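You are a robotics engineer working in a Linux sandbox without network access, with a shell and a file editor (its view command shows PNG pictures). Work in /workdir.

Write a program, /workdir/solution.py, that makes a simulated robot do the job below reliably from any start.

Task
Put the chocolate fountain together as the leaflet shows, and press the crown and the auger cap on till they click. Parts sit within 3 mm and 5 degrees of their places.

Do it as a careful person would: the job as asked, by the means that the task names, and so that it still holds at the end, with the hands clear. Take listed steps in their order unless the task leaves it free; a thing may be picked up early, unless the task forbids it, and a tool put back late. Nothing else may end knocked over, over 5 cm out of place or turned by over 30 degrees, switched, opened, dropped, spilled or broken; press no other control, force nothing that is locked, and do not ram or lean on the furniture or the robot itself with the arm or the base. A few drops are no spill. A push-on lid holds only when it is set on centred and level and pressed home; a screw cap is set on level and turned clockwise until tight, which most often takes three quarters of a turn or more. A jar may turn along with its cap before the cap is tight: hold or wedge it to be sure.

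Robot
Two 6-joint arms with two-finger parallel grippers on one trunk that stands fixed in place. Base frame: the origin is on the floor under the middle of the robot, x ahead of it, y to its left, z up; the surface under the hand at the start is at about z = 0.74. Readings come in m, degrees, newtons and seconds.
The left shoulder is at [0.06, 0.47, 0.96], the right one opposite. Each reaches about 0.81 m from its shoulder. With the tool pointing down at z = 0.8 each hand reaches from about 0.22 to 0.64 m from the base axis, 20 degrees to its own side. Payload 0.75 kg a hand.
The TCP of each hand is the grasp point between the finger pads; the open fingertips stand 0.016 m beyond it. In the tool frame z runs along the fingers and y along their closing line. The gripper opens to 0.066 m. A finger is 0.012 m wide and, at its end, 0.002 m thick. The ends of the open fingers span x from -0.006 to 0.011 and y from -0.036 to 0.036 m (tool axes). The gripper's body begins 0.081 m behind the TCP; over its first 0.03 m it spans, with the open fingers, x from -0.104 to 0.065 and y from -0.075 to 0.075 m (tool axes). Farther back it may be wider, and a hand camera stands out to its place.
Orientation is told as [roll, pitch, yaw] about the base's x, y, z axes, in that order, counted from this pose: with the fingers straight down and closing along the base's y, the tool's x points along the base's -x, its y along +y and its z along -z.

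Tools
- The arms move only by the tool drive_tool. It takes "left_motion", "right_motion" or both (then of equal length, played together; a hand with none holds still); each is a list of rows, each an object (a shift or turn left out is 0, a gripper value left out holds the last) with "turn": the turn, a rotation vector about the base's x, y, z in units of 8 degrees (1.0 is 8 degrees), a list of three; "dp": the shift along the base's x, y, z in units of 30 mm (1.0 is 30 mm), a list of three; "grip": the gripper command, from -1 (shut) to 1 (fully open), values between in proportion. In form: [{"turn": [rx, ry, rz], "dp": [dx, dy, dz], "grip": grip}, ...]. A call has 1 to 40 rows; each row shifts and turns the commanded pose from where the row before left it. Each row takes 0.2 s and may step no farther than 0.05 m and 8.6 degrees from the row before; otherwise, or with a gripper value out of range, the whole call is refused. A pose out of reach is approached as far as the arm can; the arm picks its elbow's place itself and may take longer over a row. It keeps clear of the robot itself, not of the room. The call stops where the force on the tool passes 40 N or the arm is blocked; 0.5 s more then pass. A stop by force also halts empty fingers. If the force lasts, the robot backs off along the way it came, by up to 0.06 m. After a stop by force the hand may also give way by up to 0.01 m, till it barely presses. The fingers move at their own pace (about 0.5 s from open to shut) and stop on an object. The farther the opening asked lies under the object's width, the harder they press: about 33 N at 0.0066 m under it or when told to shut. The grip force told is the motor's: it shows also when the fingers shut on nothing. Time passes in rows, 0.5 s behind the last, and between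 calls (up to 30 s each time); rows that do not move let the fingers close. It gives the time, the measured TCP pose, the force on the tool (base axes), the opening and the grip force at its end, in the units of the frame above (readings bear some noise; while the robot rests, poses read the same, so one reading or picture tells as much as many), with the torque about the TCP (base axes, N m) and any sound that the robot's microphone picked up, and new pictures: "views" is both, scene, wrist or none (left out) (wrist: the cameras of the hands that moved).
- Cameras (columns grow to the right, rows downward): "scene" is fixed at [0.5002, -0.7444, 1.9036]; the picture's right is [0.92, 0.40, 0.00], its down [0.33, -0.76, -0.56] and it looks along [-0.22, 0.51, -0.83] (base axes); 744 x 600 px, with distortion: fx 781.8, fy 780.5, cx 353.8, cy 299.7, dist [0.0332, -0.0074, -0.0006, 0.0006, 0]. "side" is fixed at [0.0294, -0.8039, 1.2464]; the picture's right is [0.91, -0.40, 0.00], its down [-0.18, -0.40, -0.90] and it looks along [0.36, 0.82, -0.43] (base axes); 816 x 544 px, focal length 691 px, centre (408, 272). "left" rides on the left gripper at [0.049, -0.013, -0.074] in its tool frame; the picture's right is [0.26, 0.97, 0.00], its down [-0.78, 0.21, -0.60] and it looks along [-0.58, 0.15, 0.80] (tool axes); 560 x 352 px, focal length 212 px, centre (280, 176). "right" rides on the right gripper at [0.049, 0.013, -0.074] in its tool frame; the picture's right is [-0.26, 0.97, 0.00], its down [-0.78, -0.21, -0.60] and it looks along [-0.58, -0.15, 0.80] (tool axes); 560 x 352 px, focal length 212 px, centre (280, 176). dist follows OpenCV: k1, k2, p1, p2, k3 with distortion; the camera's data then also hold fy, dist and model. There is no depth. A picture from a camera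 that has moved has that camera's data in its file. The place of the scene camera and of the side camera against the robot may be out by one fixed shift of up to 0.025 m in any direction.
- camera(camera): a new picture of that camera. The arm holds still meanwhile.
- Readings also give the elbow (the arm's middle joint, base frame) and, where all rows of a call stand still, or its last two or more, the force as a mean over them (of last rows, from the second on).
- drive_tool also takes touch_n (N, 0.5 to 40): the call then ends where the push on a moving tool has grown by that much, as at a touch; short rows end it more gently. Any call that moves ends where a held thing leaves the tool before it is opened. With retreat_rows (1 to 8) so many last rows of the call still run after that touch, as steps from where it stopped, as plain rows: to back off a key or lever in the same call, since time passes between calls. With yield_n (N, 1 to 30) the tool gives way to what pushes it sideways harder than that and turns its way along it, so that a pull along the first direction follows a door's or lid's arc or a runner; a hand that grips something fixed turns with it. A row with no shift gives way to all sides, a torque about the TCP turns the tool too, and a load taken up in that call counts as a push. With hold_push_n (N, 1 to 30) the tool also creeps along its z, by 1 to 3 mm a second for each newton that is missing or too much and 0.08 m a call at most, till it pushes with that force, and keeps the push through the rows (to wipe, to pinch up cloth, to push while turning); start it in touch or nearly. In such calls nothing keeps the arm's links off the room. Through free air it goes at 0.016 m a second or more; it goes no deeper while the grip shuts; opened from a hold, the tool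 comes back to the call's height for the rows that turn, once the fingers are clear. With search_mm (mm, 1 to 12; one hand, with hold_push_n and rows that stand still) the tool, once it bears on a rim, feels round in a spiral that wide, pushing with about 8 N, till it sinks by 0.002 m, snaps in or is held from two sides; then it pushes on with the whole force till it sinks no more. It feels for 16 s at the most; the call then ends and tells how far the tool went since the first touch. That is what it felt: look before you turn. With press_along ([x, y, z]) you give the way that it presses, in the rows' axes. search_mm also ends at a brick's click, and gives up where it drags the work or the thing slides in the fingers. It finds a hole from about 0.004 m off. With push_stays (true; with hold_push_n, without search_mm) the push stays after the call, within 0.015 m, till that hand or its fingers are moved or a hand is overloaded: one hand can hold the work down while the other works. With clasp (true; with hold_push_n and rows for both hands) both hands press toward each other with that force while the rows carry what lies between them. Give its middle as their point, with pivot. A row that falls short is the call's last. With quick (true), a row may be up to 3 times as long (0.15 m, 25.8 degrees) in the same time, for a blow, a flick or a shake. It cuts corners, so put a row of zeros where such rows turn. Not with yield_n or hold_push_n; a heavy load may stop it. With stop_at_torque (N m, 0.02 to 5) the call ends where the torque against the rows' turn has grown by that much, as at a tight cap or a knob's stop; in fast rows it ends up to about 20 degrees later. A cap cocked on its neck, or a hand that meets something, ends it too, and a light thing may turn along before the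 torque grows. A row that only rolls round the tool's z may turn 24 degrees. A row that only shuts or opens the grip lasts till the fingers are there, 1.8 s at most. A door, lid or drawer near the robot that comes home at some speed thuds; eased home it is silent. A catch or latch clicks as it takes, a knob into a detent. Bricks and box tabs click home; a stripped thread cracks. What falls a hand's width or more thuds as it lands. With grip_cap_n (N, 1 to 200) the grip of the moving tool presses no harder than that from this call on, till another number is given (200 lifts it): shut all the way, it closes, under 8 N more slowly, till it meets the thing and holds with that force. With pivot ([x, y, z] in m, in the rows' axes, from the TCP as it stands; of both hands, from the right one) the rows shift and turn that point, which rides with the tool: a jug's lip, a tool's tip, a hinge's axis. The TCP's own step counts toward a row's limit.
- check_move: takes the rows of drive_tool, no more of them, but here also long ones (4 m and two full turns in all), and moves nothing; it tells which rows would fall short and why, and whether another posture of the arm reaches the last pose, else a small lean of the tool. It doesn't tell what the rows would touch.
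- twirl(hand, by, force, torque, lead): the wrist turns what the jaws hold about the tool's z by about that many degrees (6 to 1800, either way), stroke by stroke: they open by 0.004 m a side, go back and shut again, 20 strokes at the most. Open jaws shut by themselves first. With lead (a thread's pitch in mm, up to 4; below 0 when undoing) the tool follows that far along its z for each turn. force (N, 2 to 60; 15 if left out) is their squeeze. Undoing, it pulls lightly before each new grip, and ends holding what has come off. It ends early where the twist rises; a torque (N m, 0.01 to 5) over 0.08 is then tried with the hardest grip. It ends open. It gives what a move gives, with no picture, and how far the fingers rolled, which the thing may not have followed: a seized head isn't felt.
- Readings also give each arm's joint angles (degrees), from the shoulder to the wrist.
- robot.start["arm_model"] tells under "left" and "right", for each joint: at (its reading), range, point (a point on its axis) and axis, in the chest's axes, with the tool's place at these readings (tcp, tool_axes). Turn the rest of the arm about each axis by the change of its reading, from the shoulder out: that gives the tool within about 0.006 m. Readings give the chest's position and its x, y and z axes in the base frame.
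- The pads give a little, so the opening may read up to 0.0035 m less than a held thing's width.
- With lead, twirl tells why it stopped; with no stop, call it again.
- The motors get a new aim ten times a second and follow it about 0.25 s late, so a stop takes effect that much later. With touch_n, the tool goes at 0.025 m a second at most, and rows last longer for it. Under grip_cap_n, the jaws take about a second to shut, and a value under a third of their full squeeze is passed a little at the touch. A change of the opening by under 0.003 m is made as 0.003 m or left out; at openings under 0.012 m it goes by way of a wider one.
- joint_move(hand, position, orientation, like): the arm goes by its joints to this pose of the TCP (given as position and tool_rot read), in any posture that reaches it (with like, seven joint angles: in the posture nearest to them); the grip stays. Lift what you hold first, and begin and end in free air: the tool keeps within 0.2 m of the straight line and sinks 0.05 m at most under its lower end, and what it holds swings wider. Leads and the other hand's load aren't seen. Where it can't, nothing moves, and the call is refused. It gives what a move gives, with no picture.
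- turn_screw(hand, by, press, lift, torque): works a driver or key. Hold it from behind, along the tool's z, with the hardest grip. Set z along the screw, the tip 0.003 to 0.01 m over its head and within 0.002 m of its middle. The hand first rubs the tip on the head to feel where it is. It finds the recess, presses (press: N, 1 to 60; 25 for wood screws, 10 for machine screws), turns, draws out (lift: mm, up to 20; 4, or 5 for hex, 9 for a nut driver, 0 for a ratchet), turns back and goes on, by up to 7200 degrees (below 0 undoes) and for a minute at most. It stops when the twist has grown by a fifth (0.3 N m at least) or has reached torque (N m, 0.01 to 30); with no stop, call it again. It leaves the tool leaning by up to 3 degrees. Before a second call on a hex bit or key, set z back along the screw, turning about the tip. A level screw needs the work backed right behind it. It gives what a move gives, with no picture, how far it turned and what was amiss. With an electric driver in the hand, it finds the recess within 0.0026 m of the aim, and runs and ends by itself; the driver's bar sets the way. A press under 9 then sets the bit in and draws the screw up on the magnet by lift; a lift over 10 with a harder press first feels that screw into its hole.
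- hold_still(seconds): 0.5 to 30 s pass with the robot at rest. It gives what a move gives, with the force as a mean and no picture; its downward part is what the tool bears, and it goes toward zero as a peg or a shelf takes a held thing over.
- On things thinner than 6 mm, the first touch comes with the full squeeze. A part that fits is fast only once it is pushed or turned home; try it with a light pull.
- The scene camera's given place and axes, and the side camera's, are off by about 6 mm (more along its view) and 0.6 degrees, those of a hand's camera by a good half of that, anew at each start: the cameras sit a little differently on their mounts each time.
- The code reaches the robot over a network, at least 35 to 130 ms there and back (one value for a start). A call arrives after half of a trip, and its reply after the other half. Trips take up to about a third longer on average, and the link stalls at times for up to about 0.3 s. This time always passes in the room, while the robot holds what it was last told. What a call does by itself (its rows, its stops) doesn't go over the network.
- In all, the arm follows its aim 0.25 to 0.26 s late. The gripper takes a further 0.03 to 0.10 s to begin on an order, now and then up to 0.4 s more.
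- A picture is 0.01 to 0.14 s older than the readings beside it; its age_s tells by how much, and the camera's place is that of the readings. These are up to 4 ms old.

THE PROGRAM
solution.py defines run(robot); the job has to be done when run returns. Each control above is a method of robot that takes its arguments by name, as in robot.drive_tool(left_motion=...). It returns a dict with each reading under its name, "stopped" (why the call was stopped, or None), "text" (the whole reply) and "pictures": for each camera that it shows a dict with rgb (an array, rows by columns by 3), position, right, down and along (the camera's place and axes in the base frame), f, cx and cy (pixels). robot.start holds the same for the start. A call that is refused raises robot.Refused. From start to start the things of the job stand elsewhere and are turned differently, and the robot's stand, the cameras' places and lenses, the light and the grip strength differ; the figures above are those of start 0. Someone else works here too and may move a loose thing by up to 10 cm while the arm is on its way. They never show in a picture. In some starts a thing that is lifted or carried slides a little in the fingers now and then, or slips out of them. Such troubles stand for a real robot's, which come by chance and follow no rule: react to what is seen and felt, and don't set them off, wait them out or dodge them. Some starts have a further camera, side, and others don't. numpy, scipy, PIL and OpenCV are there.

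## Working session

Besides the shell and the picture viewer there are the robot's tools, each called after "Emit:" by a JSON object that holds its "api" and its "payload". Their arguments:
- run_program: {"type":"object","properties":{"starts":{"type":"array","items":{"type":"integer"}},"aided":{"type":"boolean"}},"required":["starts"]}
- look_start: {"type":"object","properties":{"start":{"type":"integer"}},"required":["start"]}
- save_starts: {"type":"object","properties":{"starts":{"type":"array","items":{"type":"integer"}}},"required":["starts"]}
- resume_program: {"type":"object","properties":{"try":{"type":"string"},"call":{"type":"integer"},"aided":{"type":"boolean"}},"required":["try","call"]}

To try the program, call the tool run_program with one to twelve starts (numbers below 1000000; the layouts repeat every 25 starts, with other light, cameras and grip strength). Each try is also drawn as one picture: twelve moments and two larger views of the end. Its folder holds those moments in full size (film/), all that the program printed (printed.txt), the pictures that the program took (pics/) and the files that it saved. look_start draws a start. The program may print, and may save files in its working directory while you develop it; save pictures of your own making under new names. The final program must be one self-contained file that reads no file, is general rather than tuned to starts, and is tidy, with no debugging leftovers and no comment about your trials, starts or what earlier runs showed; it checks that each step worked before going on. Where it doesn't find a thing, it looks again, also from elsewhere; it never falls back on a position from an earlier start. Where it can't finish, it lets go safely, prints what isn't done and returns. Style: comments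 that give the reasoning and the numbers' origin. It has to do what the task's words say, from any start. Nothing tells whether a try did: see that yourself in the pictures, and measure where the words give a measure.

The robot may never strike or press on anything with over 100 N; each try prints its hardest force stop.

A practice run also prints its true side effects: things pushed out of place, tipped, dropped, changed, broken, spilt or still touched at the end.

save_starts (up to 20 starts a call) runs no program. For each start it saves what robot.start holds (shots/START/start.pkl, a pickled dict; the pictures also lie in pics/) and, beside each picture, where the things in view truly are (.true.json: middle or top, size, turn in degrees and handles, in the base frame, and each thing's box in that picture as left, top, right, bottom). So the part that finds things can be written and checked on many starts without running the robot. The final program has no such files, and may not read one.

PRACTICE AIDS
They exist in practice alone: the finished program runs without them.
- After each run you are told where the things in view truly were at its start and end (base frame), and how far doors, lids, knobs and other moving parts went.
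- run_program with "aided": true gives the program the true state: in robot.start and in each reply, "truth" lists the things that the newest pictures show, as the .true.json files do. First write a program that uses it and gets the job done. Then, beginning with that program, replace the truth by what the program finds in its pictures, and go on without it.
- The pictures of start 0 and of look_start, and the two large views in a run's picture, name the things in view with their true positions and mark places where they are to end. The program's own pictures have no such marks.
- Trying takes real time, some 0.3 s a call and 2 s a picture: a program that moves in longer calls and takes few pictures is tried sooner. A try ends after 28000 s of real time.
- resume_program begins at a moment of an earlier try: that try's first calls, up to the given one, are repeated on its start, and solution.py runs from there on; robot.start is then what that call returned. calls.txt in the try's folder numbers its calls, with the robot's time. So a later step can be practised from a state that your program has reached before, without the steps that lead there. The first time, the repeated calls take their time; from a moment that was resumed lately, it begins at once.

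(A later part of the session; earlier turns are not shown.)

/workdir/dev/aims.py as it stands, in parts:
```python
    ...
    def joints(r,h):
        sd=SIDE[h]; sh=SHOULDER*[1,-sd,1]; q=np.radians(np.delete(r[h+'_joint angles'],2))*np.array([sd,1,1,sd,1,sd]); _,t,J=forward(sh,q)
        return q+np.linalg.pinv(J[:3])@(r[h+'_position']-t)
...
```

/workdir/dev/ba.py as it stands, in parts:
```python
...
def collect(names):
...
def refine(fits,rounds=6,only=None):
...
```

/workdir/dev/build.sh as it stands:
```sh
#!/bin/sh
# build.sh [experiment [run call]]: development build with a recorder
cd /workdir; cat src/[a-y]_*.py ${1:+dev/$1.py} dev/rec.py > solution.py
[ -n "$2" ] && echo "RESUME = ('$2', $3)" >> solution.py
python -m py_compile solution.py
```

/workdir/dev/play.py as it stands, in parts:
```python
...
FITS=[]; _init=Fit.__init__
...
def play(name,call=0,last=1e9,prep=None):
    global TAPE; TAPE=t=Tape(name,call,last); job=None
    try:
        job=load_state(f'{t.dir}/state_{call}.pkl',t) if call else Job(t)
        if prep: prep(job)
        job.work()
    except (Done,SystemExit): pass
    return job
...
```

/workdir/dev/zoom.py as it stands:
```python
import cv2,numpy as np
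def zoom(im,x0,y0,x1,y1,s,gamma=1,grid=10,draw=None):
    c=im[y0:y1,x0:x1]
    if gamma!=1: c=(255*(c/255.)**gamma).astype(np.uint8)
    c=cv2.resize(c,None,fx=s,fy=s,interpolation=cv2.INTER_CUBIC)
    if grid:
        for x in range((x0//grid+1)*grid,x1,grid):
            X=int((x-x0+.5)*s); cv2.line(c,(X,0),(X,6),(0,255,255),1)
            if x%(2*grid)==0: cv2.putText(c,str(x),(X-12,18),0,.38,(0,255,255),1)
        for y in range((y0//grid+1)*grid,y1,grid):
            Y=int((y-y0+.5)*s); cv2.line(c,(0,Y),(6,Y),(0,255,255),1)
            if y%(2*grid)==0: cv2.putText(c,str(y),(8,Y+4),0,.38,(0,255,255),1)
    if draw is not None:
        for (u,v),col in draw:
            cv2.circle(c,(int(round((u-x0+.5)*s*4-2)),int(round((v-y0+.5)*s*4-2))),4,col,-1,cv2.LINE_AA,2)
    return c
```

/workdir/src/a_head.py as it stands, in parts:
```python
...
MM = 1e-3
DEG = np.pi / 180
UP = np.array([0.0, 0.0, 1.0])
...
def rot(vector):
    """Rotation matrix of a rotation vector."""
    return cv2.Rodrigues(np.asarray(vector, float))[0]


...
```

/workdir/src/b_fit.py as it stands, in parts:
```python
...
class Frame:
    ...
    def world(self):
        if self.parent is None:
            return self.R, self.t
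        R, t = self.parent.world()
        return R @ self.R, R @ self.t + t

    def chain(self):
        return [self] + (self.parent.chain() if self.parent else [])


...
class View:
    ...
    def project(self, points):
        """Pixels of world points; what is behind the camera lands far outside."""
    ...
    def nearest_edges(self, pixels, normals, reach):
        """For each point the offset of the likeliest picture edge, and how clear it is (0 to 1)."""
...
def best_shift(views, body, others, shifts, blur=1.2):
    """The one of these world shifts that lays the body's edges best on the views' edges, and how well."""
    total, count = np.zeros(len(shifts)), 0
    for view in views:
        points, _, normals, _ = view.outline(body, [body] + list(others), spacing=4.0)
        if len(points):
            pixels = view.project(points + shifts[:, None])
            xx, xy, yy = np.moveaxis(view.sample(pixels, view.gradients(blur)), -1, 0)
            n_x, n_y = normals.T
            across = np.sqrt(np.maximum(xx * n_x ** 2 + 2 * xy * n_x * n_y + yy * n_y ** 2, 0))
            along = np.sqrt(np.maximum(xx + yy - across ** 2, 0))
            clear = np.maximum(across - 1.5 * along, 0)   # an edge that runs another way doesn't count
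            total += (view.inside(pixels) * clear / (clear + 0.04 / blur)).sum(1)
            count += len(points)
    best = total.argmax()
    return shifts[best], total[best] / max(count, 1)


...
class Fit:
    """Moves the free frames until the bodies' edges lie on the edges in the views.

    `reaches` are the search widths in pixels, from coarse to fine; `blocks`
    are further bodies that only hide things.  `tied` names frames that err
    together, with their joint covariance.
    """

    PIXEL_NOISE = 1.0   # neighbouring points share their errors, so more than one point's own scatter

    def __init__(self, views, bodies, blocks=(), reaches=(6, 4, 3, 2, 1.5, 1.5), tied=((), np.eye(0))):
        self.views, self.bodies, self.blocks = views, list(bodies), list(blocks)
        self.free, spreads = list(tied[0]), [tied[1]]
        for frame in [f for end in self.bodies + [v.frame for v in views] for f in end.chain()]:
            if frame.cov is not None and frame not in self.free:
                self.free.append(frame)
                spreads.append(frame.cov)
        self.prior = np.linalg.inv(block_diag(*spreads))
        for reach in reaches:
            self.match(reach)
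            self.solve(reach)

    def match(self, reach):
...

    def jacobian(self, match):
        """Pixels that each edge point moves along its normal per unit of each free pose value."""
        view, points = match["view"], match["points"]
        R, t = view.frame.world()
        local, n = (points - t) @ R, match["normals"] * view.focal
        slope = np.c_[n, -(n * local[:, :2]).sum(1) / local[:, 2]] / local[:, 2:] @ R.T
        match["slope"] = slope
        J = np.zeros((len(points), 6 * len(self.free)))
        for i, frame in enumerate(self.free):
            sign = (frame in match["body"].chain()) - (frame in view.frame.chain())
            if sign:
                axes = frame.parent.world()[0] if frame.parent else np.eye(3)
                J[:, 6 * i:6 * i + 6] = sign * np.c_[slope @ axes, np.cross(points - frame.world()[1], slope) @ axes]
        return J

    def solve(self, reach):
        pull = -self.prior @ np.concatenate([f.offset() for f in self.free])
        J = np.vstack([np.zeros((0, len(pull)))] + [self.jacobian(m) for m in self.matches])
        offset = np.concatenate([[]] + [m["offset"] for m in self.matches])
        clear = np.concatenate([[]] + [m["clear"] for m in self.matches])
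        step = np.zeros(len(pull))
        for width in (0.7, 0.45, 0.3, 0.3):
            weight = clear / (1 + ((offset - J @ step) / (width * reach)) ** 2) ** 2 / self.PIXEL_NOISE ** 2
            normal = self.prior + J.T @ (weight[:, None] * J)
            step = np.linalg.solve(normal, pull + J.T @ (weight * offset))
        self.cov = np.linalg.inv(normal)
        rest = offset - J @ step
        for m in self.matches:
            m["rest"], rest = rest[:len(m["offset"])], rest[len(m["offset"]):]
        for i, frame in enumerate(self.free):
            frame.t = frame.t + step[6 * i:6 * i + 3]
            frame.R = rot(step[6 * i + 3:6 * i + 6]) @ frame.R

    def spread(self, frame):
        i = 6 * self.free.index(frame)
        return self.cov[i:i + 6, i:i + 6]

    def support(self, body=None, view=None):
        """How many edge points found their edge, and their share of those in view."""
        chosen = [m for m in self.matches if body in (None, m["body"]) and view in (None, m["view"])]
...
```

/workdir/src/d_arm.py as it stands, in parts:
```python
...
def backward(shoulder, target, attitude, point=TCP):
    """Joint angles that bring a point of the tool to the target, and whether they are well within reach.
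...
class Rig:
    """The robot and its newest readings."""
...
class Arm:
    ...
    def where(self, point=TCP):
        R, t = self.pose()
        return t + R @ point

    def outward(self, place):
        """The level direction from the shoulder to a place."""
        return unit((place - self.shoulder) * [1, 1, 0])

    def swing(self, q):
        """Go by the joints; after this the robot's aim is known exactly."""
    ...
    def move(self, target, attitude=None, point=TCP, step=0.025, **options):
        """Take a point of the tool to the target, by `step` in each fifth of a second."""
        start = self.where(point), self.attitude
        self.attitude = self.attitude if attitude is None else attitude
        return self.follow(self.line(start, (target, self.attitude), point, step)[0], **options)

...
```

```bash
cd /workdir && sed 's/  */ /g' runs/015_start16/out.txt
```

```text
still daim [0. 0. 0. 0.] dq [-0.01 0.01 0.04 0.02 -0.05] lag [ 0.15 0.2 0.38 -0.04] dx [-0. 0. -0.3] 7.0
still daim [0. 0. 0. 0.] dq [-0.01 0.03 -0.01 -0. -0.02] lag [ 0.14 0.23 0.36 -0.06] dx [ 0.1 -0.1 -0.2] 7.8
still daim [0. 0. 0. 0.] dq [-0. 0.02 0.01 0. -0. ] lag [ 0.14 0.25 0.37 -0.06] dx [-0. 0. -0.2] 8.6
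sh dn daim [0. 1. 0. 0.] dq [0.02 1.13 0.05 0.01 0.32] lag [0.16 0.38 0.42 0.27] dx [ -0.1 0.2 -12.2] 9.6
sh dn daim [0. 1. 0. 0.] dq [-0.02 1.06 -0.05 0.09 -0.02] lag [0.14 0.44 0.36 0.24] dx [ 1.1 0.1 -10. ] 10.5
sh dn daim [0. 1. 0. 0.] dq [-0.03 1.01 0. 0.19 -0. ] lag [0.11 0.44 0.37 0.24] dx [ 0.6 0.3 -10. ] 11.5
sh up daim [ 0. -3. 0. 0.] dq [ 0.01 -1.65 -0. -0.2 0.08] lag [0.12 1.8 0.37 0.33] dx [-1.3 -0.5 16.2] 12.7
sh dn daim [0. 1. 0. 0.] dq [ 0.01 -0.02 -0.01 0. 0.2 ] lag [0.13 0.78 0.36 0.53] dx [-0.6 0.1 -0.1] 13.6
sh dn daim [0. 1. 0. 0.] dq [-0.02 0.43 0.03 0.19 -0.45] lag [0.11 0.21 0.39 0.07] dx [ 1.6 0.3 -3.6] 14.6
sh dn daim [0. 1. 0. 0.] dq [ 0.02 1.1 -0. 0. 0.16] lag [0.13 0.31 0.39 0.24] dx [ 0.2 0.2 -11.3] 15.6
sh up daim [ 0. -3. 0. 0.] dq [-0.02 -1.55 0.06 -0.1 -0.02] lag [0.11 1.76 0.44 0.22] dx [-1.2 -0.4 15. ] 16.7
sh dn daim [0. 1. 0. 0.] dq [ 0. -0.02 -0. 0. -0.1 ] lag [0.11 0.74 0.44 0.12] dx [0.3 0. 0.4] 17.7
sh dn daim [0. 1. 0. 0.] dq [-0.01 0.4 0. -0. 0. ] lag [0.11 0.15 0.44 0.12] dx [ 0.3 -0.1 -4. ] 18.7
sh dn daim [0. 1. 0. 0.] dq [-0. 0.98 0.08 0.1 -0.14] lag [ 0.11 0.13 0.52 -0.01] dx [ 0.7 0.3 -10. ] 19.6
sh up daim [ 0. -3. 0. 0.] dq [-0. -1.29 -0.03 -0.1 0.07] lag [0.11 1.84 0.49 0.06] dx [-0.9 -0.3 12.9] 20.8
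back4 n3 daim [0. 0. 0. 0.04] dq [-0. -0.05 0. 0.1 -0.18] lag [ 0.1 1.79 0.49 -0.16] dx [0.5 0.3 0.8] 22.2
back4 n3 daim [ 0. 0. 0. -0.04] dq [-0.01 -0.04 -0.02 0.1 -0.03] lag [ 0.09 1.75 0.47 -0.15] dx [0.2 0.2 0.6] 23.6
back4 n3 daim [0. 0. 0. 0.19] dq [-0.01 -0.04 0.02 -0. -0.07] lag [ 0.09 1.71 0.5 -0.42] dx [ 0.1 -0.1 0.4] 24.9
back4 n3 daim [0. 0. 0. 0.03] dq [ 0. -0.06 -0.12 0. 0.08] lag [ 0.09 1.65 0.38 -0.37] dx [ 0.2 -0. 1.3] 26.3
back4 n3 daim [ 0. 0. 0. -0.16] dq [-0. -0.03 0.03 -0. -0.17] lag [ 0.08 1.62 0.41 -0.38] dx [ 0.4 -0.1 0.4] 27.7
back4 n3 daim [0. 0. 0. 0.11] dq [-0.07 -0.06 0.05 0.11 0.52] lag [0.01 1.56 0.46 0.03] dx [-1.9 -0.4 -0.8] 29.1
back4 n6 daim [0. 0. 0. 0.39] dq [-0.03 -0.03 -0.04 0.19 0.18] lag [-0.02 1.53 0.42 -0.17] dx [-0.5 0.3 0.2] 31.0
back4 n6 daim [0. 0. 0. 0.28] dq [-0.04 -0.02 -0.04 -0.31 0.78] lag [-0.05 1.51 0.38 0.32] dx [-2.3 -1.2 -1. ] 33.0
back4 n6 daim [ 0. 0. 0. -0.21] dq [ 0.03 -0.03 -0.1 0.21 0.08] lag [-0.02 1.49 0.28 0.61] dx [0.1 0.9 0.8] 35.0
back4 n6 daim [ 0. 0. 0. -0.38] dq [-0.08 -0.03 -0.19 0.01 -0.18] lag [-0.1 1.45 0.1 0.81] dx [ 1.3 -0.8 2. ] 37.0
back4 n6 daim [ 0. 0. 0. -0.19] dq [ 0.02 -0.04 -0.02 0. -0.7 ] lag [-0.09 1.41 0.08 0.29] dx [2.2 0.2 1.9] 38.9
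back4 n6 daim [0. 0. 0. 0.01] dq [-0.09 0.01 -0. 0.4 0.06] lag [-0.18 1.42 0.07 0.34] dx [-0.2 0.2 -0.2] 40.9
step4 daim [0. 0. 0. 0.1] dq [-0.03 -0.01 0. -0.01 0.01] lag [-0.21 1.41 0.08 0.25] dx [-0.1 -0.4 0.1] 41.7
step4 daim [0. 0. 0. 0.1] dq [ 0.1 -0.02 -0.01 -0.8 0.5 ] lag [-0.12 1.39 0.07 0.65] dx [-1.5 -1.2 -0.7] 42.5
step4 daim [0. 0. 0. 0.1] dq [ 0.01 -0.01 -0. 0. 0. ] lag [-0.1 1.38 0.06 0.55] dx [-0. 0.1 0.1] 43.2
step4 daim [0. 0. 0. 0.1] dq [ 0. -0.02 -0.01 0. 0. ] lag [-0.1 1.36 0.06 0.45] dx [ 0. -0. 0.2] 44.0
step4 daim [0. 0. 0. 0.1] dq [0. 0. 0. 0. 0.] lag [-0.1 1.36 0.06 0.35] dx [0. 0. 0.] 44.8
step4 daim [0. 0. 0. 0.1] dq [ 0. -0.01 -0. 0. 0. ] lag [-0.1 1.36 0.06 0.25] dx [ 0. -0. 0.1] 45.5
step4 daim [0. 0. 0. 0.1] dq [-0.14 -0.04 0.03 0.79 0.04] lag [-0.24 1.32 0.09 0.19] dx [-0.3 0.8 0.1] 46.3
step4 daim [0. 0. 0. 0.1] dq [ 0.01 -0.02 0.01 0. 0.01] lag [-0.23 1.3 0.1 0.1 ] dx [-0.1 0.1 0.1] 47.1
step4 daim [0. 0. 0. 0.1] dq [-0.01 0. -0.04 -0.3 0.27] lag [-0.24 1.3 0.06 0.27] dx [-0.7 -0.9 -0.3] 47.8
step4 daim [0. 0. 0. 0.1] dq [-0.01 -0.01 0.01 -0. 0.01] lag [-0.25 1.29 0.07 0.18] dx [-0.1 -0.1 -0. ] 48.6
step4 daim [ 0. 0. 0. -0.1] dq [-0. -0.01 -0. 0. 0. ] lag [-0.25 1.29 0.06 0.28] dx [ 0. -0. 0.1] 49.4
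step4 daim [ 0. 0. 0. -0.1] dq [ 0. -0.01 0.01 -0. -0.02] lag [-0.25 1.27 0.08 0.36] dx [ 0. -0. 0.1] 50.1
step4 daim [ 0. 0. 0. -0.1] dq [-0. -0. -0. -0. 0.2] lag [-0.25 1.27 0.07 0.66] dx [-0.6 -0. -0.3] 50.9
step4 daim [ 0. 0. 0. -0.1] dq [ 0.01 -0.01 -0.01 0. -0.01] lag [-0.24 1.26 0.06 0.75] dx [0.1 0.1 0.2] 51.7
step4 daim [ 0. 0. 0. -0.1] dq [-0.01 -0.01 -0.02 -0. -0.01] lag [-0.25 1.25 0.04 0.84] dx [ 0.1 -0.1 0.2] 52.5
step4 daim [ 0. 0. 0. -0.1] dq [ 0.04 0.01 0.01 -0.19 -0.3 ] lag [-0.21 1.26 0.05 0.64] dx [ 0.9 -0.1 0.4] 53.2
step4 daim [ 0. 0. 0. -0.1] dq [-0.01 0.01 -0.04 -0. 0.04] lag [-0.22 1.27 0.01 0.79] dx [ 0. -0.1 0.1] 54.0
step4 daim [ 0. 0. 0. -0.1] dq [-0. -0.01 -0. 0. 0. ] lag [-0.22 1.26 0.01 0.89] dx [ 0. -0. 0.1] 54.8
step4 daim [ 0. 0. 0. -0.1] dq [ 0.01 0. -0.01 0. -0.01] lag [-0.21 1.26 -0. 0.98] dx [0.1 0.1 0.1] 55.6
step4 daim [ 0. 0. 0. -0.1] dq [ 0.05 -0.01 -0.01 -0.09 -0.01] lag [-0.17 1.25 -0.02 1.07] dx [0.1 0.2 0.2] 56.3
step4 daim [ 0. 0. 0. -0.1] dq [-0. -0.04 0.03 0.4 -0.27] lag [-0.17 1.22 0.01 0.9 ] dx [0.7 1.1 0.7] 57.3
step4 daim [ 0. 0. 0. -0.1] dq [-0.01 -0.01 -0.02 -0. -0.01] lag [-0.18 1.21 -0.01 0.99] dx [ 0.1 -0.1 0.2] 58.1
dither4 daim [ 0. 0. 0. -0.7] dq [ 0.02 0.01 0.1 -0.1 -1.1 ] lag [-0.16 1.22 0.09 0.59] dx [ 3. -0.2 1.4] 60.3
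dither4 daim [ 0. 0. 0. -0.07] dq [-0.02 -0.02 0.01 -0.01 0.01] lag [-0.18 1.2 0.1 0.66] dx [-0.1 -0.2 0.1] 62.4
dither4 daim [ 0. 0. 0. -0.37] dq [-0.01 -0.02 -0.04 0.1 -0.15] lag [-0.19 1.18 0.06 0.88] dx [0.6 0.2 0.8] 64.6
dither4 daim [ 0. 0. 0. -0.22] dq [ 0.01 0.01 -0.03 0. -0.73] lag [-0.18 1.19 0.02 0.37] dx [2.3 0. 1.6] 66.8
dither4 daim [ 0. 0. 0. -0.16] dq [ 0. -0.01 -0.02 -0.1 -0.01] lag [-0.18 1.19 0.01 0.53] dx [ 0.1 -0.2 0.2] 69.0
dither4 daim [ 0. 0. 0. -0.09] dq [-0.01 -0.01 -0.07 0.1 0.23] lag [-0.19 1.18 -0.06 0.85] dx [-0.5 0.1 0.1] 71.2
back0 n3 daim [0.12 0. 0. 0. ] dq [ 0.24 -0.03 -0.06 -0.49 0.04] lag [-0.07 1.14 -0.12 0.88] dx [0.1 1.1 0.7] 72.5
back0 n3 daim [0.31 0. 0. 0. ] dq [ 0.3 0. -0.02 -0.23 -0.11] lag [-0.09 1.15 -0.14 0.77] dx [0.4 2.3 0.3] 73.9
back0 n3 daim [-0.04 0. 0. 0. ] dq [-0.18 -0.03 -0.01 0.3 -0.1 ] lag [-0.24 1.12 -0.15 0.67] dx [ 0.3 -1. 0.6] 75.3
back0 n3 daim [0.41 0. 0. 0. ] dq [ 0.62 0.07 -0.09 -0.19 -0.02] lag [-0.03 1.19 -0.24 0.66] dx [0.4 5.7 0. ] 76.7
back0 n3 daim [-0.2 0. 0. 0. ] dq [-0.27 -0.06 0.1 0.11 -0.08] lag [-0.1 1.13 -0.14 0.58] dx [-0.2 -2.4 0. ] 78.0
back0 n3 daim [0.11 0. 0. 0. ] dq [ 0.06 0.03 -0.08 0.29 0.3 ] lag [-0.14 1.17 -0.22 0.88] dx [-0.6 1.4 -0.4] 79.4
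back0 n6 daim [0.27 0. 0. 0. ] dq [ 0.25 0. -0. -0.29 -0.2 ] lag [-0.16 1.17 -0.22 0.68] dx [0.6 1.8 0.4] 81.4
back0 n6 daim [0.03 0. 0. 0. ] dq [ 0.04 -0.06 0.02 0.08 0.23] lag [-0.15 1.1 -0.2 0.91] dx [-0.8 0.6 -0. ] 83.3
back0 n6 daim [-0.22 0. 0. 0. ] dq [-0.15 0.02 0.2 -0.19 -0.11] lag [-0.08 1.12 -0. 0.81] dx [-0.3 -2. -1.4] 85.3
back0 n6 daim [-0.28 0. 0. 0. ] dq [-0.28 -0.04 0. 0. 0.11] lag [-0.08 1.09 0. 0.92] dx [-0.4 -2.8 0.1] 87.3
back0 n6 daim [-0.14 0. 0. 0. ] dq [-0.23 -0.02 -0.03 -0.01 -0.01] lag [-0.17 1.07 -0.03 0.91] dx [ 0.1 -2.3 0.4] 89.2
back0 n6 daim [0.07 0. 0. 0. ] dq [ 0.09 0.07 -0.31 0.1 0.27] lag [-0.15 1.14 -0.33 1.18] dx [0.4 1.2 1. ] 91.2
step0 daim [0.04 0. 0. 0. ] dq [ 0.06 -0.04 0.02 -0.01 -0.18] lag [-0.13 1.1 -0.32 1. ] dx [0.4 0.6 0.6] 92.0
step0 daim [0.04 0. 0. 0. ] dq [ 0.01 -0.02 0.04 0. -0.03] lag [-0.16 1.09 -0.27 0.97] dx [-0.1 0.1 -0.1] 92.8
step0 daim [0.04 0. 0. 0. ] dq [ 0.22 0.03 -0.01 0.01 -0.12] lag [ 0.02 1.12 -0.28 0.85] dx [0.4 2.2 0. ] 93.6
step0 daim [0.04 0. 0. 0. ] dq [-0. -0.02 0.04 -0. -0. ] lag [-0.02 1.1 -0.25 0.85] dx [-0.1 -0. -0.1] 94.3
step0 daim [0.04 0. 0. 0. ] dq [ 0.06 0.01 0.01 -0.08 0. ] lag [ 0. 1.11 -0.24 0.85] dx [-0. 0.4 -0.1] 95.1
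step0 daim [0.04 0. 0. 0. ] dq [ 0.02 -0.03 0.07 -0.02 -0.04] lag [-0.02 1.08 -0.17 0.81] dx [-0.1 0.1 -0.1] 95.9
step0 daim [0.04 0. 0. 0. ] dq [ 0.01 -0.01 0.01 0. 0.01] lag [-0.05 1.07 -0.16 0.82] dx [-0.1 0.1 -0. ] 96.7
step0 daim [0.04 0. 0. 0. ] dq [ 0.13 -0. -0.01 -0.09 -0. ] lag [ 0.04 1.06 -0.17 0.82] dx [0. 1.1 0.1] 97.4
step0 daim [0.04 0. 0. 0. ] dq [ 0.01 0.04 0.01 0.1 -0.27] lag [ 0.01 1.1 -0.16 0.54] dx [0.8 0.4 0.1] 98.2
step0 daim [0.04 0. 0. 0. ] dq [ 0. -0.01 0.02 0. -0.08] lag [-0.03 1.09 -0.13 0.46] dx [0.2 0. 0.1] 99.0
step0 daim [-0.04 0. 0. 0. ] dq [ 0.01 -0.01 0.2 0. -0.1 ] lag [0.03 1.08 0.07 0.37] dx [-0.5 0.1 -1.2] 99.7
step0 daim [-0.04 0. 0. 0. ] dq [-0. -0.01 0.02 -0. 0.02] lag [0.06 1.07 0.09 0.38] dx [-0.1 -0. -0.1] 100.5
step0 daim [-0.04 0. 0. 0. ] dq [ 0.01 -0.01 0.1 0. -0.1 ] lag [0.11 1.06 0.19 0.29] dx [-0.1 0.1 -0.4] 101.3
step0 daim [-0.04 0. 0. 0. ] dq [-0.01 -0.01 0.01 -0. 0.01] lag [0.14 1.05 0.2 0.3 ] dx [-0.1 -0.1 -0. ] 102.0
step0 daim [-0.04 0. 0. 0. ] dq [-0. -0.02 0.04 0.1 -0.03] lag [0.18 1.03 0.24 0.26] dx [-0.1 0.2 0. ] 102.8
step0 daim [-0.04 0. 0. 0. ] dq [-0.07 -0.01 0.01 0.08 0.01] lag [0.15 1.02 0.25 0.27] dx [-0. -0.5 -0. ] 103.7
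step0 daim [-0.04 0. 0. 0. ] dq [-0.02 -0.01 -0. 0.02 -0. ] lag [0.17 1.01 0.24 0.27] dx [ 0. -0.1 0.1] 104.5
step0 daim [-0.04 0. 0. 0. ] dq [-0.04 0.03 -0.02 -0.01 -0.02] lag [0.17 1.04 0.22 0.25] dx [ 0.2 -0.4 -0.1] 105.2
step0 daim [-0.04 0. 0. 0. ] dq [-0.13 -0.03 0.02 0.09 0.02] lag [0.08 1.01 0.24 0.27] dx [-0.2 -1.1 0.1] 106.0
step0 daim [-0.04 0. 0. 0. ] dq [-0.01 -0.01 0.01 -0. 0.01] lag [0.11 1. 0.25 0.28] dx [-0.1 -0.1 -0. ] 106.8
step0 daim [-0.04 0. 0. 0. ] dq [0. 0. 0. 0. 0.] lag [0.15 1. 0.25 0.28] dx [0. 0. 0.] 107.5
step0 daim [-0.04 0. 0. 0. ] dq [-0.1 -0. -0.01 0.1 -0. ] lag [0.09 1. 0.25 0.28] dx [ 0. -0.7 0.1] 108.3
dither0 daim [-0.3 0. 0. 0. ] dq [-0.49 -0.05 0.03 -0.1 0.31] lag [-0.1 0.95 0.28 0.58] dx [-1.1 -5.2 -0.4] 110.6
dither0 daim [-0.06 0. 0. 0. ] dq [-0.09 0.06 -0.07 0.3 -0.17] lag [-0.13 1.01 0.21 0.41] dx [ 0.8 -0.2 0.3] 112.7
dither0 daim [-0.05 0. 0. 0. ] dq [ 0.18 -0. -0.04 -0.78 0.24] lag [0.1 1.01 0.17 0.66] dx [-0.6 -0.2 -0.2] 114.9
dither0 daim [0.16 0. 0. 0. ] dq [ 0.2 -0.04 -0.1 0.18 0.12] lag [0.15 0.96 0.07 0.78] dx [-0. 2.5 0.9] 117.2
dither0 daim [0.06 0. 0. 0. ] dq [-0.15 -0.01 -0.01 0.61 -0.11] lag [-0.07 0.96 0.06 0.67] dx [0.4 0.2 0.4] 119.4
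dither0 daim [0.11 0. 0. 0. ] dq [ 0.06 -0.01 0.1 -0.11 -0.1 ] lag [-0.11 0.95 0.16 0.57] dx [-0.1 0.4 -0.5] 121.6
```

```bash
cd /workdir && cat > dev/e7.py <<'EOF'
PAD = np.array([4.3, 0, 11]) * MM
def run(robot):
    out=open('out.txt','w')
    def P(*a): print(*a,file=out,flush=True)
    rig=Rig(robot); a=rig.arms[0]; rng=np.random.default_rng(0)
    at=np.radians([35,0,0]); p=np.array([.44,.05,1.06])
    a.swing(backward(a.shoulder,np.array([.3,.3,1.07]),at*0)[0]); a.attitude=at*0
    a.move(p,at,PAD); a.move(p-.04*UP,at,PAD,step=.008)
    o=a.outward(p); B=np.c_[o,np.cross(UP,o),UP]
    def go(tag,aims,rest=0):
        x,q,aim,t=a.where(PAD),a.joints(),a.aim,rig.reading['time_s']
        for m in aims: a.swing(m)
        P(tag,'daim',np.round((a.aim-aim)/DEG,2)[[0,1,4]],'lag',np.round((a.joints()-a.aim)/DEG,2)[[0,1,2,3,4]],'dx',np.round((a.where(PAD)-x)@B*1e3,1),round(rig.reading['time_s']-t,1))
    E=np.eye(6)*DEG
    np.set_printoptions(suppress=True,linewidth=200)
    for k in range(2): go('still',[a.aim])
    for k in range(2):
        go('sh dn',[a.aim+E[1]]); go('sh dn',[a.aim+E[1]]); go('sh dn',[a.aim+E[1]])
        go('sh up',[a.aim-E[1]*3])
    for j in (4,0):
        for k in range(5):
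            t=rng.normal()*.3; go('back%d'%j,[a.aim-E[j]*1.5,a.aim+E[j]*t])
        for k in range(6): go('step%d'%j,[a.aim+E[j]*(.1 if j else .04)])
        for k in range(10): go('step%d'%j,[a.aim-E[j]*(.1 if j else .04)])
    P(rig.reading['text'][:200])
EOF
sh dev/build.sh e7
```

```text
(no output)
```

Emit:
{"api": "run_program", "payload": {"starts": [16], "aided": true}}

```text
start 16: the program ran to its end; ended at 55 s after 65 calls; force stops 0; side effects: none; picture: runs/016_start16/film.png
truly, at the start (base frame, m): fountain base middle [0.485, 0.05, 0.791], turned -90.0 degrees; auger bearing middle [0.353, 0.127, 0.744], turned 108.0 degrees; fountain auger middle [0.519, 0.207, 0.829], turned -80.0 degrees; fountain tower middle [0.425, 0.414, 0.824], turned -177.0 degrees; large tier middle [0.529, -0.161, 0.755], turned -84.0 degrees; tier spacer middle [0.48, 0.28, 0.746], turned 10.0 degrees; medium tier middle [0.362, -0.247, 0.755], turned -75.0 degrees; tier spacer middle [0.329, -0.137, 0.746], turned 72.0 degrees; small tier middle [0.358, 0.32, 0.755], turned 148.0 degrees; fountain crown middle [0.444, -0.37, 0.751], turned -73.0 degrees; auger cap middle [0.335, -0.002, 0.75], turned -110.0 degrees; leaflet middle [0.676, 0.265, 0.873], turned 90.0 degrees; leaflet middle [0.714, -0.181, 0.873], turned -88.0 degrees
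truly, at the end (base frame, m): fountain base middle [0.485, 0.05, 0.791], turned -90.0 degrees; auger bearing middle [0.353, 0.127, 0.744], turned 108.0 degrees; fountain auger middle [0.519, 0.207, 0.829], turned -80.0 degrees; fountain tower middle [0.425, 0.414, 0.824], turned -177.0 degrees; large tier middle [0.529, -0.161, 0.755], turned -84.0 degrees; tier spacer middle [0.48, 0.28, 0.746], turned 10.0 degrees; medium tier middle [0.362, -0.247, 0.755], turned -75.0 degrees; tier spacer middle [0.329, -0.137, 0.746], turned 72.0 degrees; small tier middle [0.358, 0.32, 0.755], turned 148.0 degrees; fountain crown middle [0.444, -0.37, 0.751], turned -73.0 degrees; auger cap middle [0.335, -0.002, 0.75], turned -110.0 degrees; leaflet middle [0.676, 0.265, 0.873], turned 90.0 degrees; leaflet middle [0.714, -0.181, 0.873], turned -88.0 degrees
```

```bash
cd /workdir && sed 's/  */ /g' runs/016_start16/out.txt
```

```text
still daim [0. 0. 0.] lag [-0.04 0.36 0.06 -0.04 0.3 ] dx [ 0.1 0.1 -0.3] 0.7
still daim [0. 0. 0.] lag [-0.06 0.39 0.04 -0.05 0.27] dx [ 0.2 -0.2 -0.1] 0.8
sh dn daim [0. 1. 0.] lag [-0.04 0.28 0.3 -0.04 0.02] dx [ 0.7 0.2 -10.1] 0.8
sh dn daim [0. 1. 0.] lag [-0.08 0.28 0.35 0.05 -0.02] dx [ 0.6 -0.1 -10.2] 0.8
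sh dn daim [0. 1. 0.] lag [-0.09 0.16 0.46 0.04 -0.11] dx [ 0.4 -0.1 -9.2] 0.9
sh up daim [ 0. -3. 0.] lag [-0.02 1.98 0.49 -0.04 0.11] dx [-1.5 0.5 10.9] 0.8
sh dn daim [0. 1. 0.] lag [0.01 0.94 0.48 0.17 0.01] dx [0.3 0.8 0.7] 0.8
sh dn daim [0. 1. 0.] lag [-0.02 0.19 0.52 0.16 -0.04] dx [ 0.2 -0.3 -2.6] 0.8
sh dn daim [0. 1. 0.] lag [-0.05 0.4 0.45 -0.15 0.27] dx [ -0. -1.1 -12.2] 0.8
sh up daim [ 0. -3. 0.] lag [-0. 2.03 0.42 -0.36 0.25] dx [-0.6 -0.1 13.9] 0.8
back4 daim [0. 0. 0.04] lag [-0.01 1.86 0.47 -0.16 -0.23] dx [1.1 0.5 2.2] 1.6
back4 daim [ 0. 0. -0.04] lag [-0.01 1.84 0.41 0.04 0.17] dx [-0.9 0.6 -0.1] 1.7
back4 daim [0. 0. 0.19] lag [-0.01 1.76 0.4 -0.06 0.04] dx [-0.2 -0.2 0.7] 1.6
back4 daim [0. 0. 0.03] lag [ 0.02 1.71 0.4 0.35 -0.18] dx [0.6 1.3 0.9] 1.6
back4 daim [ 0. 0. -0.16] lag [ 0.01 1.67 0.42 -0.26 -0.43] dx [ 1.2 -1.7 1.1] 1.6
step4 daim [0. 0. 0.1] lag [ 0. 1.65 0.43 0.04 -0.08] dx [-1.5 0.8 -0.8] 0.8
step4 daim [0. 0. 0.1] lag [ 0.03 1.64 0.42 -0.05 0.08] dx [-0.8 -0.1 -0.3] 0.7
step4 daim [0. 0. 0.1] lag [-0. 1.63 0.38 -0.06 0.06] dx [-0.1 -0.3 0.2] 0.8
step4 daim [0. 0. 0.1] lag [ 0. 1.59 0.42 -0.06 -0.07] dx [-0.1 0.1 0.1] 0.8
step4 daim [0. 0. 0.1] lag [ 0. 1.59 0.42 -0.06 0.07] dx [-0.8 -0. -0.4] 0.8
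step4 daim [0. 0. 0.1] lag [ 0. 1.55 0.47 -0.06 -0.05] dx [-0.1 -0. 0.1] 0.8
step4 daim [ 0. 0. -0.1] lag [ 0. 1.54 0.47 -0.06 0.05] dx [0. 0. 0.1] 0.7
step4 daim [ 0. 0. -0.1] lag [ 0. 1.55 0.42 -0.06 0.21] dx [-0. -0. 0.1] 0.8
step4 daim [ 0. 0. -0.1] lag [-0.01 1.53 0.42 -0.06 0.32] dx [-0.1 -0.1 0.2] 0.8
step4 daim [ 0. 0. -0.1] lag [-0.01 1.53 0.4 -0.06 0.47] dx [-0.1 -0.1 -0. ] 0.7
step4 daim [ 0. 0. -0.1] lag [-0.01 1.52 0.36 -0.06 0.65] dx [-0.1 0.1 0.3] 0.8
step4 daim [ 0. 0. -0.1] lag [-0.01 1.51 0.35 -0.36 0.55] dx [ 0.7 -0.9 0.5] 0.8
step4 daim [ 0. 0. -0.1] lag [-0.01 1.49 0.36 -0.36 0.63] dx [ 0. -0. 0.2] 0.8
step4 daim [ 0. 0. -0.1] lag [-0.01 1.48 0.36 -0.36 0.73] dx [0. 0. 0.1] 0.8
step4 daim [ 0. 0. -0.1] lag [0.02 1.48 0.33 0.25 0.31] dx [1.7 2. 1.2] 0.7
step4 daim [ 0. 0. -0.1] lag [0.02 1.47 0.33 0.25 0.41] dx [0. 0. 0.1] 0.8
back0 daim [0.11 0. 0. ] lag [-0.06 1.4 0.38 0.25 0.47] dx [-0.4 0.3 0.2] 1.6
back0 daim [0.39 0. 0. ] lag [ 0.04 1.41 0.36 -0.05 -0.05] dx [1.7 4.1 1.1] 1.8
back0 daim [0.28 0. 0. ] lag [ 0.08 1.36 0.41 -0.14 -0.03] dx [-0.4 2.9 -0. ] 1.6
back0 daim [-0.21 0. 0. ] lag [ 0.07 1.35 0.39 -0.15 0.36] dx [-1.1 -2.2 -0.5] 1.6
back0 daim [-0.38 0. 0. ] lag [-0.18 1.34 0.41 0.15 0.18] dx [ 0.5 -5.4 0.4] 1.6
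step0 daim [0.04 0. 0. ] lag [-0.16 1.33 0.4 0.16 0.17] dx [0. 0.6 0.1] 0.8
step0 daim [0.04 0. 0. ] lag [-0.2 1.32 0.4 0.16 0.17] dx [0. 0. 0.2] 0.8
step0 daim [0.04 0. 0. ] lag [-0.11 1.33 0.36 0.04 0.24] dx [-0.1 1. -0. ] 0.8
step0 daim [0.04 0. 0. ] lag [-0.11 1.32 0.36 0.05 0.25] dx [-0. 0.4 0.1] 0.7
step0 daim [0.04 0. 0. ] lag [-0.15 1.31 0.37 0.05 0.23] dx [0. 0. 0.1] 0.8
step0 daim [0.04 0. 0. ] lag [-0.12 1.26 0.41 -0.05 0.27] dx [-0.3 0.4 0.1] 0.8
step0 daim [-0.04 0. 0. ] lag [-0.07 1.25 0.42 -0.05 0.28] dx [-0.1 0.1 -0. ] 0.7
step0 daim [-0.04 0. 0. ] lag [-0.03 1.24 0.41 -0.05 0.28] dx [0. 0. 0.1] 0.8
step0 daim [-0.04 0. 0. ] lag [ 0.01 1.23 0.41 -0.05 0.28] dx [0. 0. 0.1] 0.8
step0 daim [-0.04 0. 0. ] lag [ 0.05 1.23 0.41 -0.05 0.28] dx [0. 0. 0.1] 0.8
step0 daim [-0.04 0. 0. ] lag [ 0.09 1.22 0.4 -0.05 0.28] dx [0. 0. 0.1] 0.7
step0 daim [-0.04 0. 0. ] lag [ 0.13 1.21 0.4 -0.05 0.28] dx [0. 0. 0.1] 0.8
step0 daim [-0.04 0. 0. ] lag [ 0.13 1.25 0.35 -0.04 0.23] dx [ 0.4 -0.3 0.1] 0.8
step0 daim [-0.04 0. 0. ] lag [ 0.17 1.25 0.34 -0.04 0.22] dx [ 0.1 -0.1 0.1] 0.7
step0 daim [-0.04 0. 0. ] lag [0.13 1.23 0.34 0.04 0.23] dx [-0. -0.5 0.1] 0.8
step0 daim [-0.04 0. 0. ] lag [0.11 1.21 0.38 0.05 0.23] dx [-0.2 -0.7 -0. ] 0.8
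time_s: 55.4
left_position: [0.4407, 0.0528, 1.0209]
left_tool_rot: [-0.2, -34.3, -47.3]
left_force: [2.1, -0.9, -0.4]
left_ft_torque: [-0.04, 0.05, -0.02]
left_grip_width: 0.0659
left_grasp_force: 0.
```

```bash
cd /workdir && python - <<'EOF'
s=open('src/b_fit.py').read()
s=s.replace("""    PIXEL_NOISE = 1.0   # neighbouring points share their errors, so more than one point's own scatter
""","""    PIXEL_NOISE = 1.0   # neighbouring points share their errors, so more than one point's own scatter
    DEPTH_DOUBT = 0.03  # a body's size in a picture tells its distance no better than this share
""")
s=s.replace("""        self.prior = np.linalg.inv(block_diag(*spreads))
        for reach""","""        self.prior = np.linalg.inv(block_diag(*spreads))
        self.farther = {}   # by view and body: the share by which the body looks farther off than it is
        for reach""")
s=s.replace("""                if len(points):
                    offset, clear = view.nearest_edges(pixels, normals, reach)
                    self.matches.append(dict(view=view, body=body, points=points, pixels=pixels, normals=normals,
                                             where=where, offset=offset, clear=clear))
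""","""                if len(points):
                    R, t = body.world()
                    ray = t + R @ body.shape.middle - view.frame.world()[1]
                    pixels = view.project(points + self.farther.setdefault((view, body), 0.0) * ray)
                    offset, clear = view.nearest_edges(pixels, normals, reach)
                    self.matches.append(dict(view=view, body=body, points=points, pixels=pixels, normals=normals,
                                             where=where, ray=ray, offset=offset, clear=clear))
""")
i=s.index("    def jacobian(self, match):"); j=s.index("    def spread(self, frame):")
s=s[:i]+'''    def jacobian(self, match):
        """Pixels that each edge point moves along its normal per unit of each free pose value, and of depth."""
        view, points = match["view"], match["points"]
        R, t = view.frame.world()
        local, n = (points - t) @ R, match["normals"] * view.focal
        slope = np.c_[n, -(n * local[:, :2]).sum(1) / local[:, 2]] / local[:, 2:] @ R.T
        match["slope"] = slope
        J = np.zeros((len(points), 6 * len(self.free)))
        for i, frame in enumerate(self.free):
            sign = (frame in match["body"].chain()) - (frame in view.frame.chain())
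            if sign:
                axes = frame.parent.world()[0] if frame.parent else np.eye(3)
                J[:, 6 * i:6 * i + 6] = sign * np.c_[slope @ axes, np.cross(points - frame.world()[1], slope) @ axes]
        return J, slope @ match["ray"]

    def solve(self, reach):
        """One Gauss-Newton step in which far-off points count for less and less."""
        n, pairs = 6 * len(self.free), [(m["view"], m["body"]) for m in self.matches]
        prior = block_diag(self.prior, np.eye(len(pairs)) / self.DEPTH_DOUBT ** 2)
        pull = -prior @ np.concatenate([f.offset() for f in self.free] + [[self.farther[p] for p in pairs]])
        offset = np.concatenate([[]] + [m["offset"] for m in self.matches])
        clear = np.concatenate([[]] + [m["clear"] for m in self.matches])
        ends = np.cumsum([0] + [len(m["offset"]) for m in self.matches])
        J, step = np.zeros((len(offset), len(pull))), np.zeros(len(pull))
        for i, m in enumerate(self.matches):
            J[ends[i]:ends[i + 1], :n], J[ends[i]:ends[i + 1], n + i] = self.jacobian(m)
        for width in (0.7, 0.45, 0.3, 0.3):
            weight = clear / (1 + ((offset - J @ step) / (width * reach)) ** 2) ** 2 / self.PIXEL_NOISE ** 2
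            normal = prior + J.T @ (weight[:, None] * J)
            step = np.linalg.solve(normal, pull + J.T @ (weight * offset))
        self.cov, rest = np.linalg.inv(normal)[:n, :n], offset - J @ step
        for i, m in enumerate(self.matches):
            m["rest"] = rest[ends[i]:ends[i + 1]]
            self.farther[pairs[i]] += step[n + i]
        for i, frame in enumerate(self.free):
            frame.t = frame.t + step[6 * i:6 * i + 3]
            frame.R = rot(step[6 * i + 3:6 * i + 6]) @ frame.R

'''+s[j:]
open('src/b_fit.py','w').write(s)
EOF
cat dev/ba.py; sh dev/build.sh e6; cd dev; cat > t6.py <<'EOF'
from play import *
job=play('013_start16',442)
for f in [f for f in FITS if isinstance(f,Calibration)][-3:]:
    print([(getattr(b,'name',''),v.arm.name[0],round(x*100,1)) for (v,b),x in f.farther.items()])
EOF
python t6.py
```

```text
"""refine the shapes on logged fits"""
from play import *
import play as P, copy, io, contextlib
KEEP=[]
def snap(self,*a,**k):
    P._init(self,*a,**k); memo={id(s):s for s in list(SHAPES.values())+[b for p in FINGER_BLOCKS.values() for b in p]}
    for v in self.views:
        memo[id(v.rgb)]=v.rgb; v.cache={}
        if hasattr(v,'arm'): memo[id(v.arm)]=v.arm; memo[id(v.arm.rig)]=v.arm.rig
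    if 1<=len(self.views)<=3 and hasattr(self.views[0],'arm'):
        c=copy.deepcopy(self,memo); c.call=P.TAPE.i+P.TAPE.first; c.run=P.TAPE.dir[-12:]; KEEP.append(c)
def collect(names):
    Fit.__init__=snap
    for n in names:
        t=Tape(n); calls=sorted(int(f.split('_')[-1][:-4]) for f in glob.glob(t.dir+'/state_*.pkl'))
        for a,b in zip(calls,calls[1:]+[1e9]):
            with contextlib.redirect_stdout(io.StringIO()):
                try: play(n,a,b)
                except Exception as e: print(e,file=sys.stderr)
    Fit.__init__=P._init
    return KEEP
SIZE={'base':(81,102),'bearing':(13.5,8),'auger':(13.5,178),'tower':(22,168),'large tier':(56,30),'medium tier':(46,30),'small tier':(36,30),'spacer':(23,12),'crown':(26,22),'cap':(9,20)}
def refine(fits,rounds=6,only=None):
    par=[]
    for n,sh in SHAPES.items():
        if only and n not in only: continue
        for ax in (0,1):
            for v in np.unique(sh.rz[:,ax].round(6)):
                if v>0:
                    top=v>=sh.rz[:,ax].max()-1e-6
                    par.append((n,ax,abs(sh.rz[:,ax]-v)<1e-6,SIZE[n][ax]*MM if top else v,.03*MM if top else .7*MM))
        if n=='auger': par+=[(n,k,None,getattr(sh,k),s) for k,s in (('radius',.3*MM),('low',.5*MM),('pitch',.2*MM))]
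    get=lambda p:getattr(SHAPES[p[0]],p[1]) if p[2] is None else SHAPES[p[0]].rz[p[2],p[1]][0]
    for it in range(rounds):
        A=np.diag([p[4]**-2 for p in par]); b=np.array([(p[3]-get(p))/p[4]**2 for p in par]); reach=3 if it<2 else 2 if it<4 else 1.5
        for f in fits:
            f.match(reach); f.solve(reach)
            if f.support()[1]<.4: continue
            f.match(reach); ms=f.matches
            J=np.vstack([f.jacobian(m) for m in ms]); S=[]
            for m in ms:
                R,t=m['body'].world(); sh=m['body'].shape; loc=(m['points']-t)@R; g=m['slope']@R; rad=(g[:,:2]*unit(loc[:,:2]+1e-12)).sum(1); w=m['where']; hx=w<0
                s=np.zeros((len(w),len(par)))
                for j,p in enumerate(par):
                    if SHAPES[p[0]] is sh:
                        if p[2] is None: s[:,j]=hx*{'radius':rad,'low':g[:,2],'pitch':g[:,2]*(-1-w)}[p[1]]
                        else: s[:,j]=~hx*(g[:,2] if p[1] else rad)*np.interp(w,np.arange(len(sh.rz)),p[2]*1.)
                S.append(s); m['rest']=m['offset']
            S=np.vstack(S); o=np.concatenate([m['offset'] for m in ms]); w=np.concatenate([m['clear'] for m in ms])/(1+(o/(.4*reach))**2)**2
            pull=-f.prior@np.concatenate([x.offset() for x in f.free]); Ai=np.linalg.inv(f.prior+J.T@(w[:,None]*J)); B=J.T@(w[:,None]*S)
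            A+=S.T@(w[:,None]*S)-B.T@Ai@B; b+=S.T@(w*o)-B.T@Ai@(pull+J.T@(w*o))
        d=np.linalg.solve(A,b)
        for p,x in zip(par,d):
            sh=SHAPES[p[0]]
            if p[2] is None: setattr(sh,p[1],getattr(sh,p[1])+x)
            else: sh.rz[p[2],p[1]]+=x; sh.side=np.diff(sh.rz,axis=0); sh.normal=unit(np.c_[sh.side[:,1],-sh.side[:,0]])
        print(it,'step %.2f'%(abs(d).max()*1e3),'support %.3f'%np.mean([f.support()[1] for f in fits]),flush=True)
    for n,sh in SHAPES.items():
        if not only or n in only: print(n,' '.join('(%.2f,%.2f%s)'%(*(p*1e3),'' if s else ',0') for p,s in zip(sh.rz,sh.sharp)),np.round([sh.radius*1e3,sh.low*1e3,sh.pitch*1e3],2) if n=='auger' else '')
if __name__=='__main__':
    F=collect(sys.argv[1:]); print(len(F)); refine(F)
cap left 12.0 [35.0, 0.0, 0.0] room 25.5
  hover: moved [2.7, -1.1, -0.2] score 0.67 support 0.87 [([0.335, -0.002, 0.75], 0)]
  miss [-0.3, -0.6, -1.0] width 16.8 32.6
  in hand: shift [-0.4, 0.5, 0.5] support 0.88 lean [-1.1, 1.0] width 16.8 [([0.334, 0.0, 0.792], 0)]
  see [-2.5, -0.1, 278.8] [-0.2, 0.6] true [-3.0, -0.1, 278.0] 1 inn [0.0, -0.1, 0.7] [-0.1, 0.3, 0.1] sup 0.88 0.66 0.00 0.00
  see [-2.2, 0.3, 272.5] [-0.0, -0.0] true [-2.0, 0.0, 271.0] 2 inn [-0.1, -0.0, 0.3] [-0.2, 0.1, -0.4] sup 0.85 0.72 0.06 0.00
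  trimmed [-2.6, 1.0, 2.7]  z 259 [-1.7, -0.4, 6.8]  
  see [-1.9, 0.0, 265.9] [-0.4, 0.3] true [-1.9, -0.0, 265.0] 1 inn [-0.2, 0.1, 0.1] [-0.1, 0.1, -0.0] sup 0.88 0.75 0.00 0.00
  see [-1.9, 1.3, 265.3] [0.3, -0.4] true [-2.0, 1.1, 264.0] 2 inn [-0.2, -0.0, 0.1] [-0.1, 0.0, -0.1] sup 0.85 0.73 0.52 0.00
  trimmed [0.5, 0.4, -2.7]  z 259 [0.5, 0.4, 6.3]  
  see [-0.1, 0.6, 265.1] [-0.1, -0.2] true [1.0, 0.0, 264.0] 1 inn [-0.4, -0.1, -0.2] [-0.1, 0.1, -0.1] sup 0.86 0.80 0.00 0.00
  see [-1.1, 1.6, 268.3] [-0.5, 0.1] true [-0.9, 1.0, 267.0] 1 inn [0.3, 0.3, 0.2] [0.0, -0.0, 0.1] sup 0.84 0.71 0.00 0.00
  trimmed [-2.8, 1.3, -1.3]  z 259 [-1.0, 1.6, 6.3]  
  see [-0.8, 1.8, 265.3] [-0.4, 0.5] true [-0.9, 1.9, 264.0] 1 inn [0.0, 0.1, 0.1] [-0.0, -0.0, 0.0] sup 0.84 0.74 0.00 0.00
  see [-1.5, 1.4, 271.6] [-0.3, 0.4] true [-0.9, 0.9, 270.0] 1 inn [0.0, -0.0, 0.1] [-0.0, -0.0, 0.0] sup 0.89 0.73 0.95 0.00
  trimmed [-2.0, 1.2, 3.8]  z 259 [-1.6, 0.9, 6.2]  
  see [-1.7, 1.2, 265.2] [-0.7, 0.8] true [-1.9, 0.9, 264.0] 1 inn [-0.1, 0.1, 0.0] [-0.1, -0.0, -0.1] sup 0.90 0.69 0.00 0.00
[('cap', 'l', np.float64(1.4)), ('base', 'l', np.float64(0.0)), ('auger', 'l', np.float64(-0.1)), ('small tier', 'l', np.float64(-0.3)), ('crown', 'l', np.float64(-4.0)), ('cap', 'r', np.float64(0.1)), ('auger', 'r', np.float64(0.2)), ('medium tier', 'r', np.float64(0.2)), ('small tier', 'r', np.float64(0.2)), ('crown', 'r', np.float64(-0.9))]
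[('cap', 'l', np.float64(1.9)), ('base', 'l', np.float64(1.2)), ('auger', 'l', np.float64(0.5)), ('small tier', 'l', np.float64(-0.3)), ('crown', 'l', np.float64(-3.8)), ('cap', 'r', np.float64(0.0)), ('auger', 'r', np.float64(1.2)), ('medium tier', 'r', np.float64(-0.4)), ('small tier', 'r', np.float64(0.2)), ('crown', 'r', np.float64(-1.0))]
[('cap', 'l', np.float64(1.4)), ('base', 'l', np.float64(0.0)), ('auger', 'l', np.float64(-0.3)), ('small tier', 'l', np.float64(-0.2)), ('crown', 'l', np.float64(-3.8)), ('cap', 'r', np.float64(0.4)), ('auger', 'r', np.float64(0.2)), ('medium tier', 'r', np.float64(0.1)), ('small tier', 'r', np.float64(0.2)), ('crown', 'r', np.float64(-0.8))]
```

```bash
cd /workdir/dev && python - <<'EOF'
s=open('ba.py').read()
s=s.replace("J=np.vstack([f.jacobian(m) for m in ms])","J=np.vstack([f.jacobian(m)[0] for m in ms])")
s=s.replace("reach=3 if it<2 else 2 if it<4 else 1.5","reach=4 if it<2 else 2.5 if it<4 else 1.5; Fit.DEPTH_DOUBT=(.01,.005,.002,.001)[min(it,3)]")
s=s.replace("F=collect(sys.argv[1:]); print(len(F)); refine(F)","only=[a.replace('_',' ') for a in sys.argv[1:] if a[0]>'9']; F=collect([a for a in sys.argv[1:] if a[0]<='9']); print(len(F)); refine(F,8,only)")
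s=s.replace("top=v>=sh.rz[:,ax].max()-1e-6","top=v>=sh.rz[:,ax].max()-1e-6 and n not in('crown',)")
s=s.replace("memo[id(v.rgb)]=v.rgb;","memo[id(v.rgb)]=v.rgb;")
open('ba.py','w').write(s)
EOF
python ba.py 013_start16 crown cap; grep -h -A12 'crown' ../shots/16/pics/*scene.true.json | tr -d ' \n' | head -c 400
```

```text
21
0 step 0.36 support 0.634
1 step 0.34 support 0.661
2 step 0.23 support 0.685
3 step 0.15 support 0.693
4 step 0.04 support 0.687
5 step 0.02 support 0.685
6 step 0.01 support 0.685
7 step 0.00 support 0.686
crown (0.00,0.00) (22.55,0.00) (22.55,13.23,0) (26.95,21.99) (25.43,21.99,0) (21.15,14.12) (3.75,14.12) (3.75,11.00,0) 
cap (0.00,0.00) (8.97,0.00) (8.97,15.37,0) (5.98,19.96) (0.00,19.96) 
{"time_s":0.0,"things":[{"name":"fountainbase","centre":[0.485,0.05,0.791],"size":[0.162,0.162,0.102],"yaw":-90.0,"tilt":0,"foot_top_z":[0.74,0.842],"box":[329,221,432,319]},{"name":"augerbearing","centre":[0.353,0.127,0.744],"size":[0.027,0.027,0.008],"yaw":108.0,"tilt":0,"foot_top_z":[0.74,0.748],"box":[283,270,299,285]},{"name":"fountainauger","centre":[0.519,0.207,0.829],"size":[0.027,0.027,0.
```

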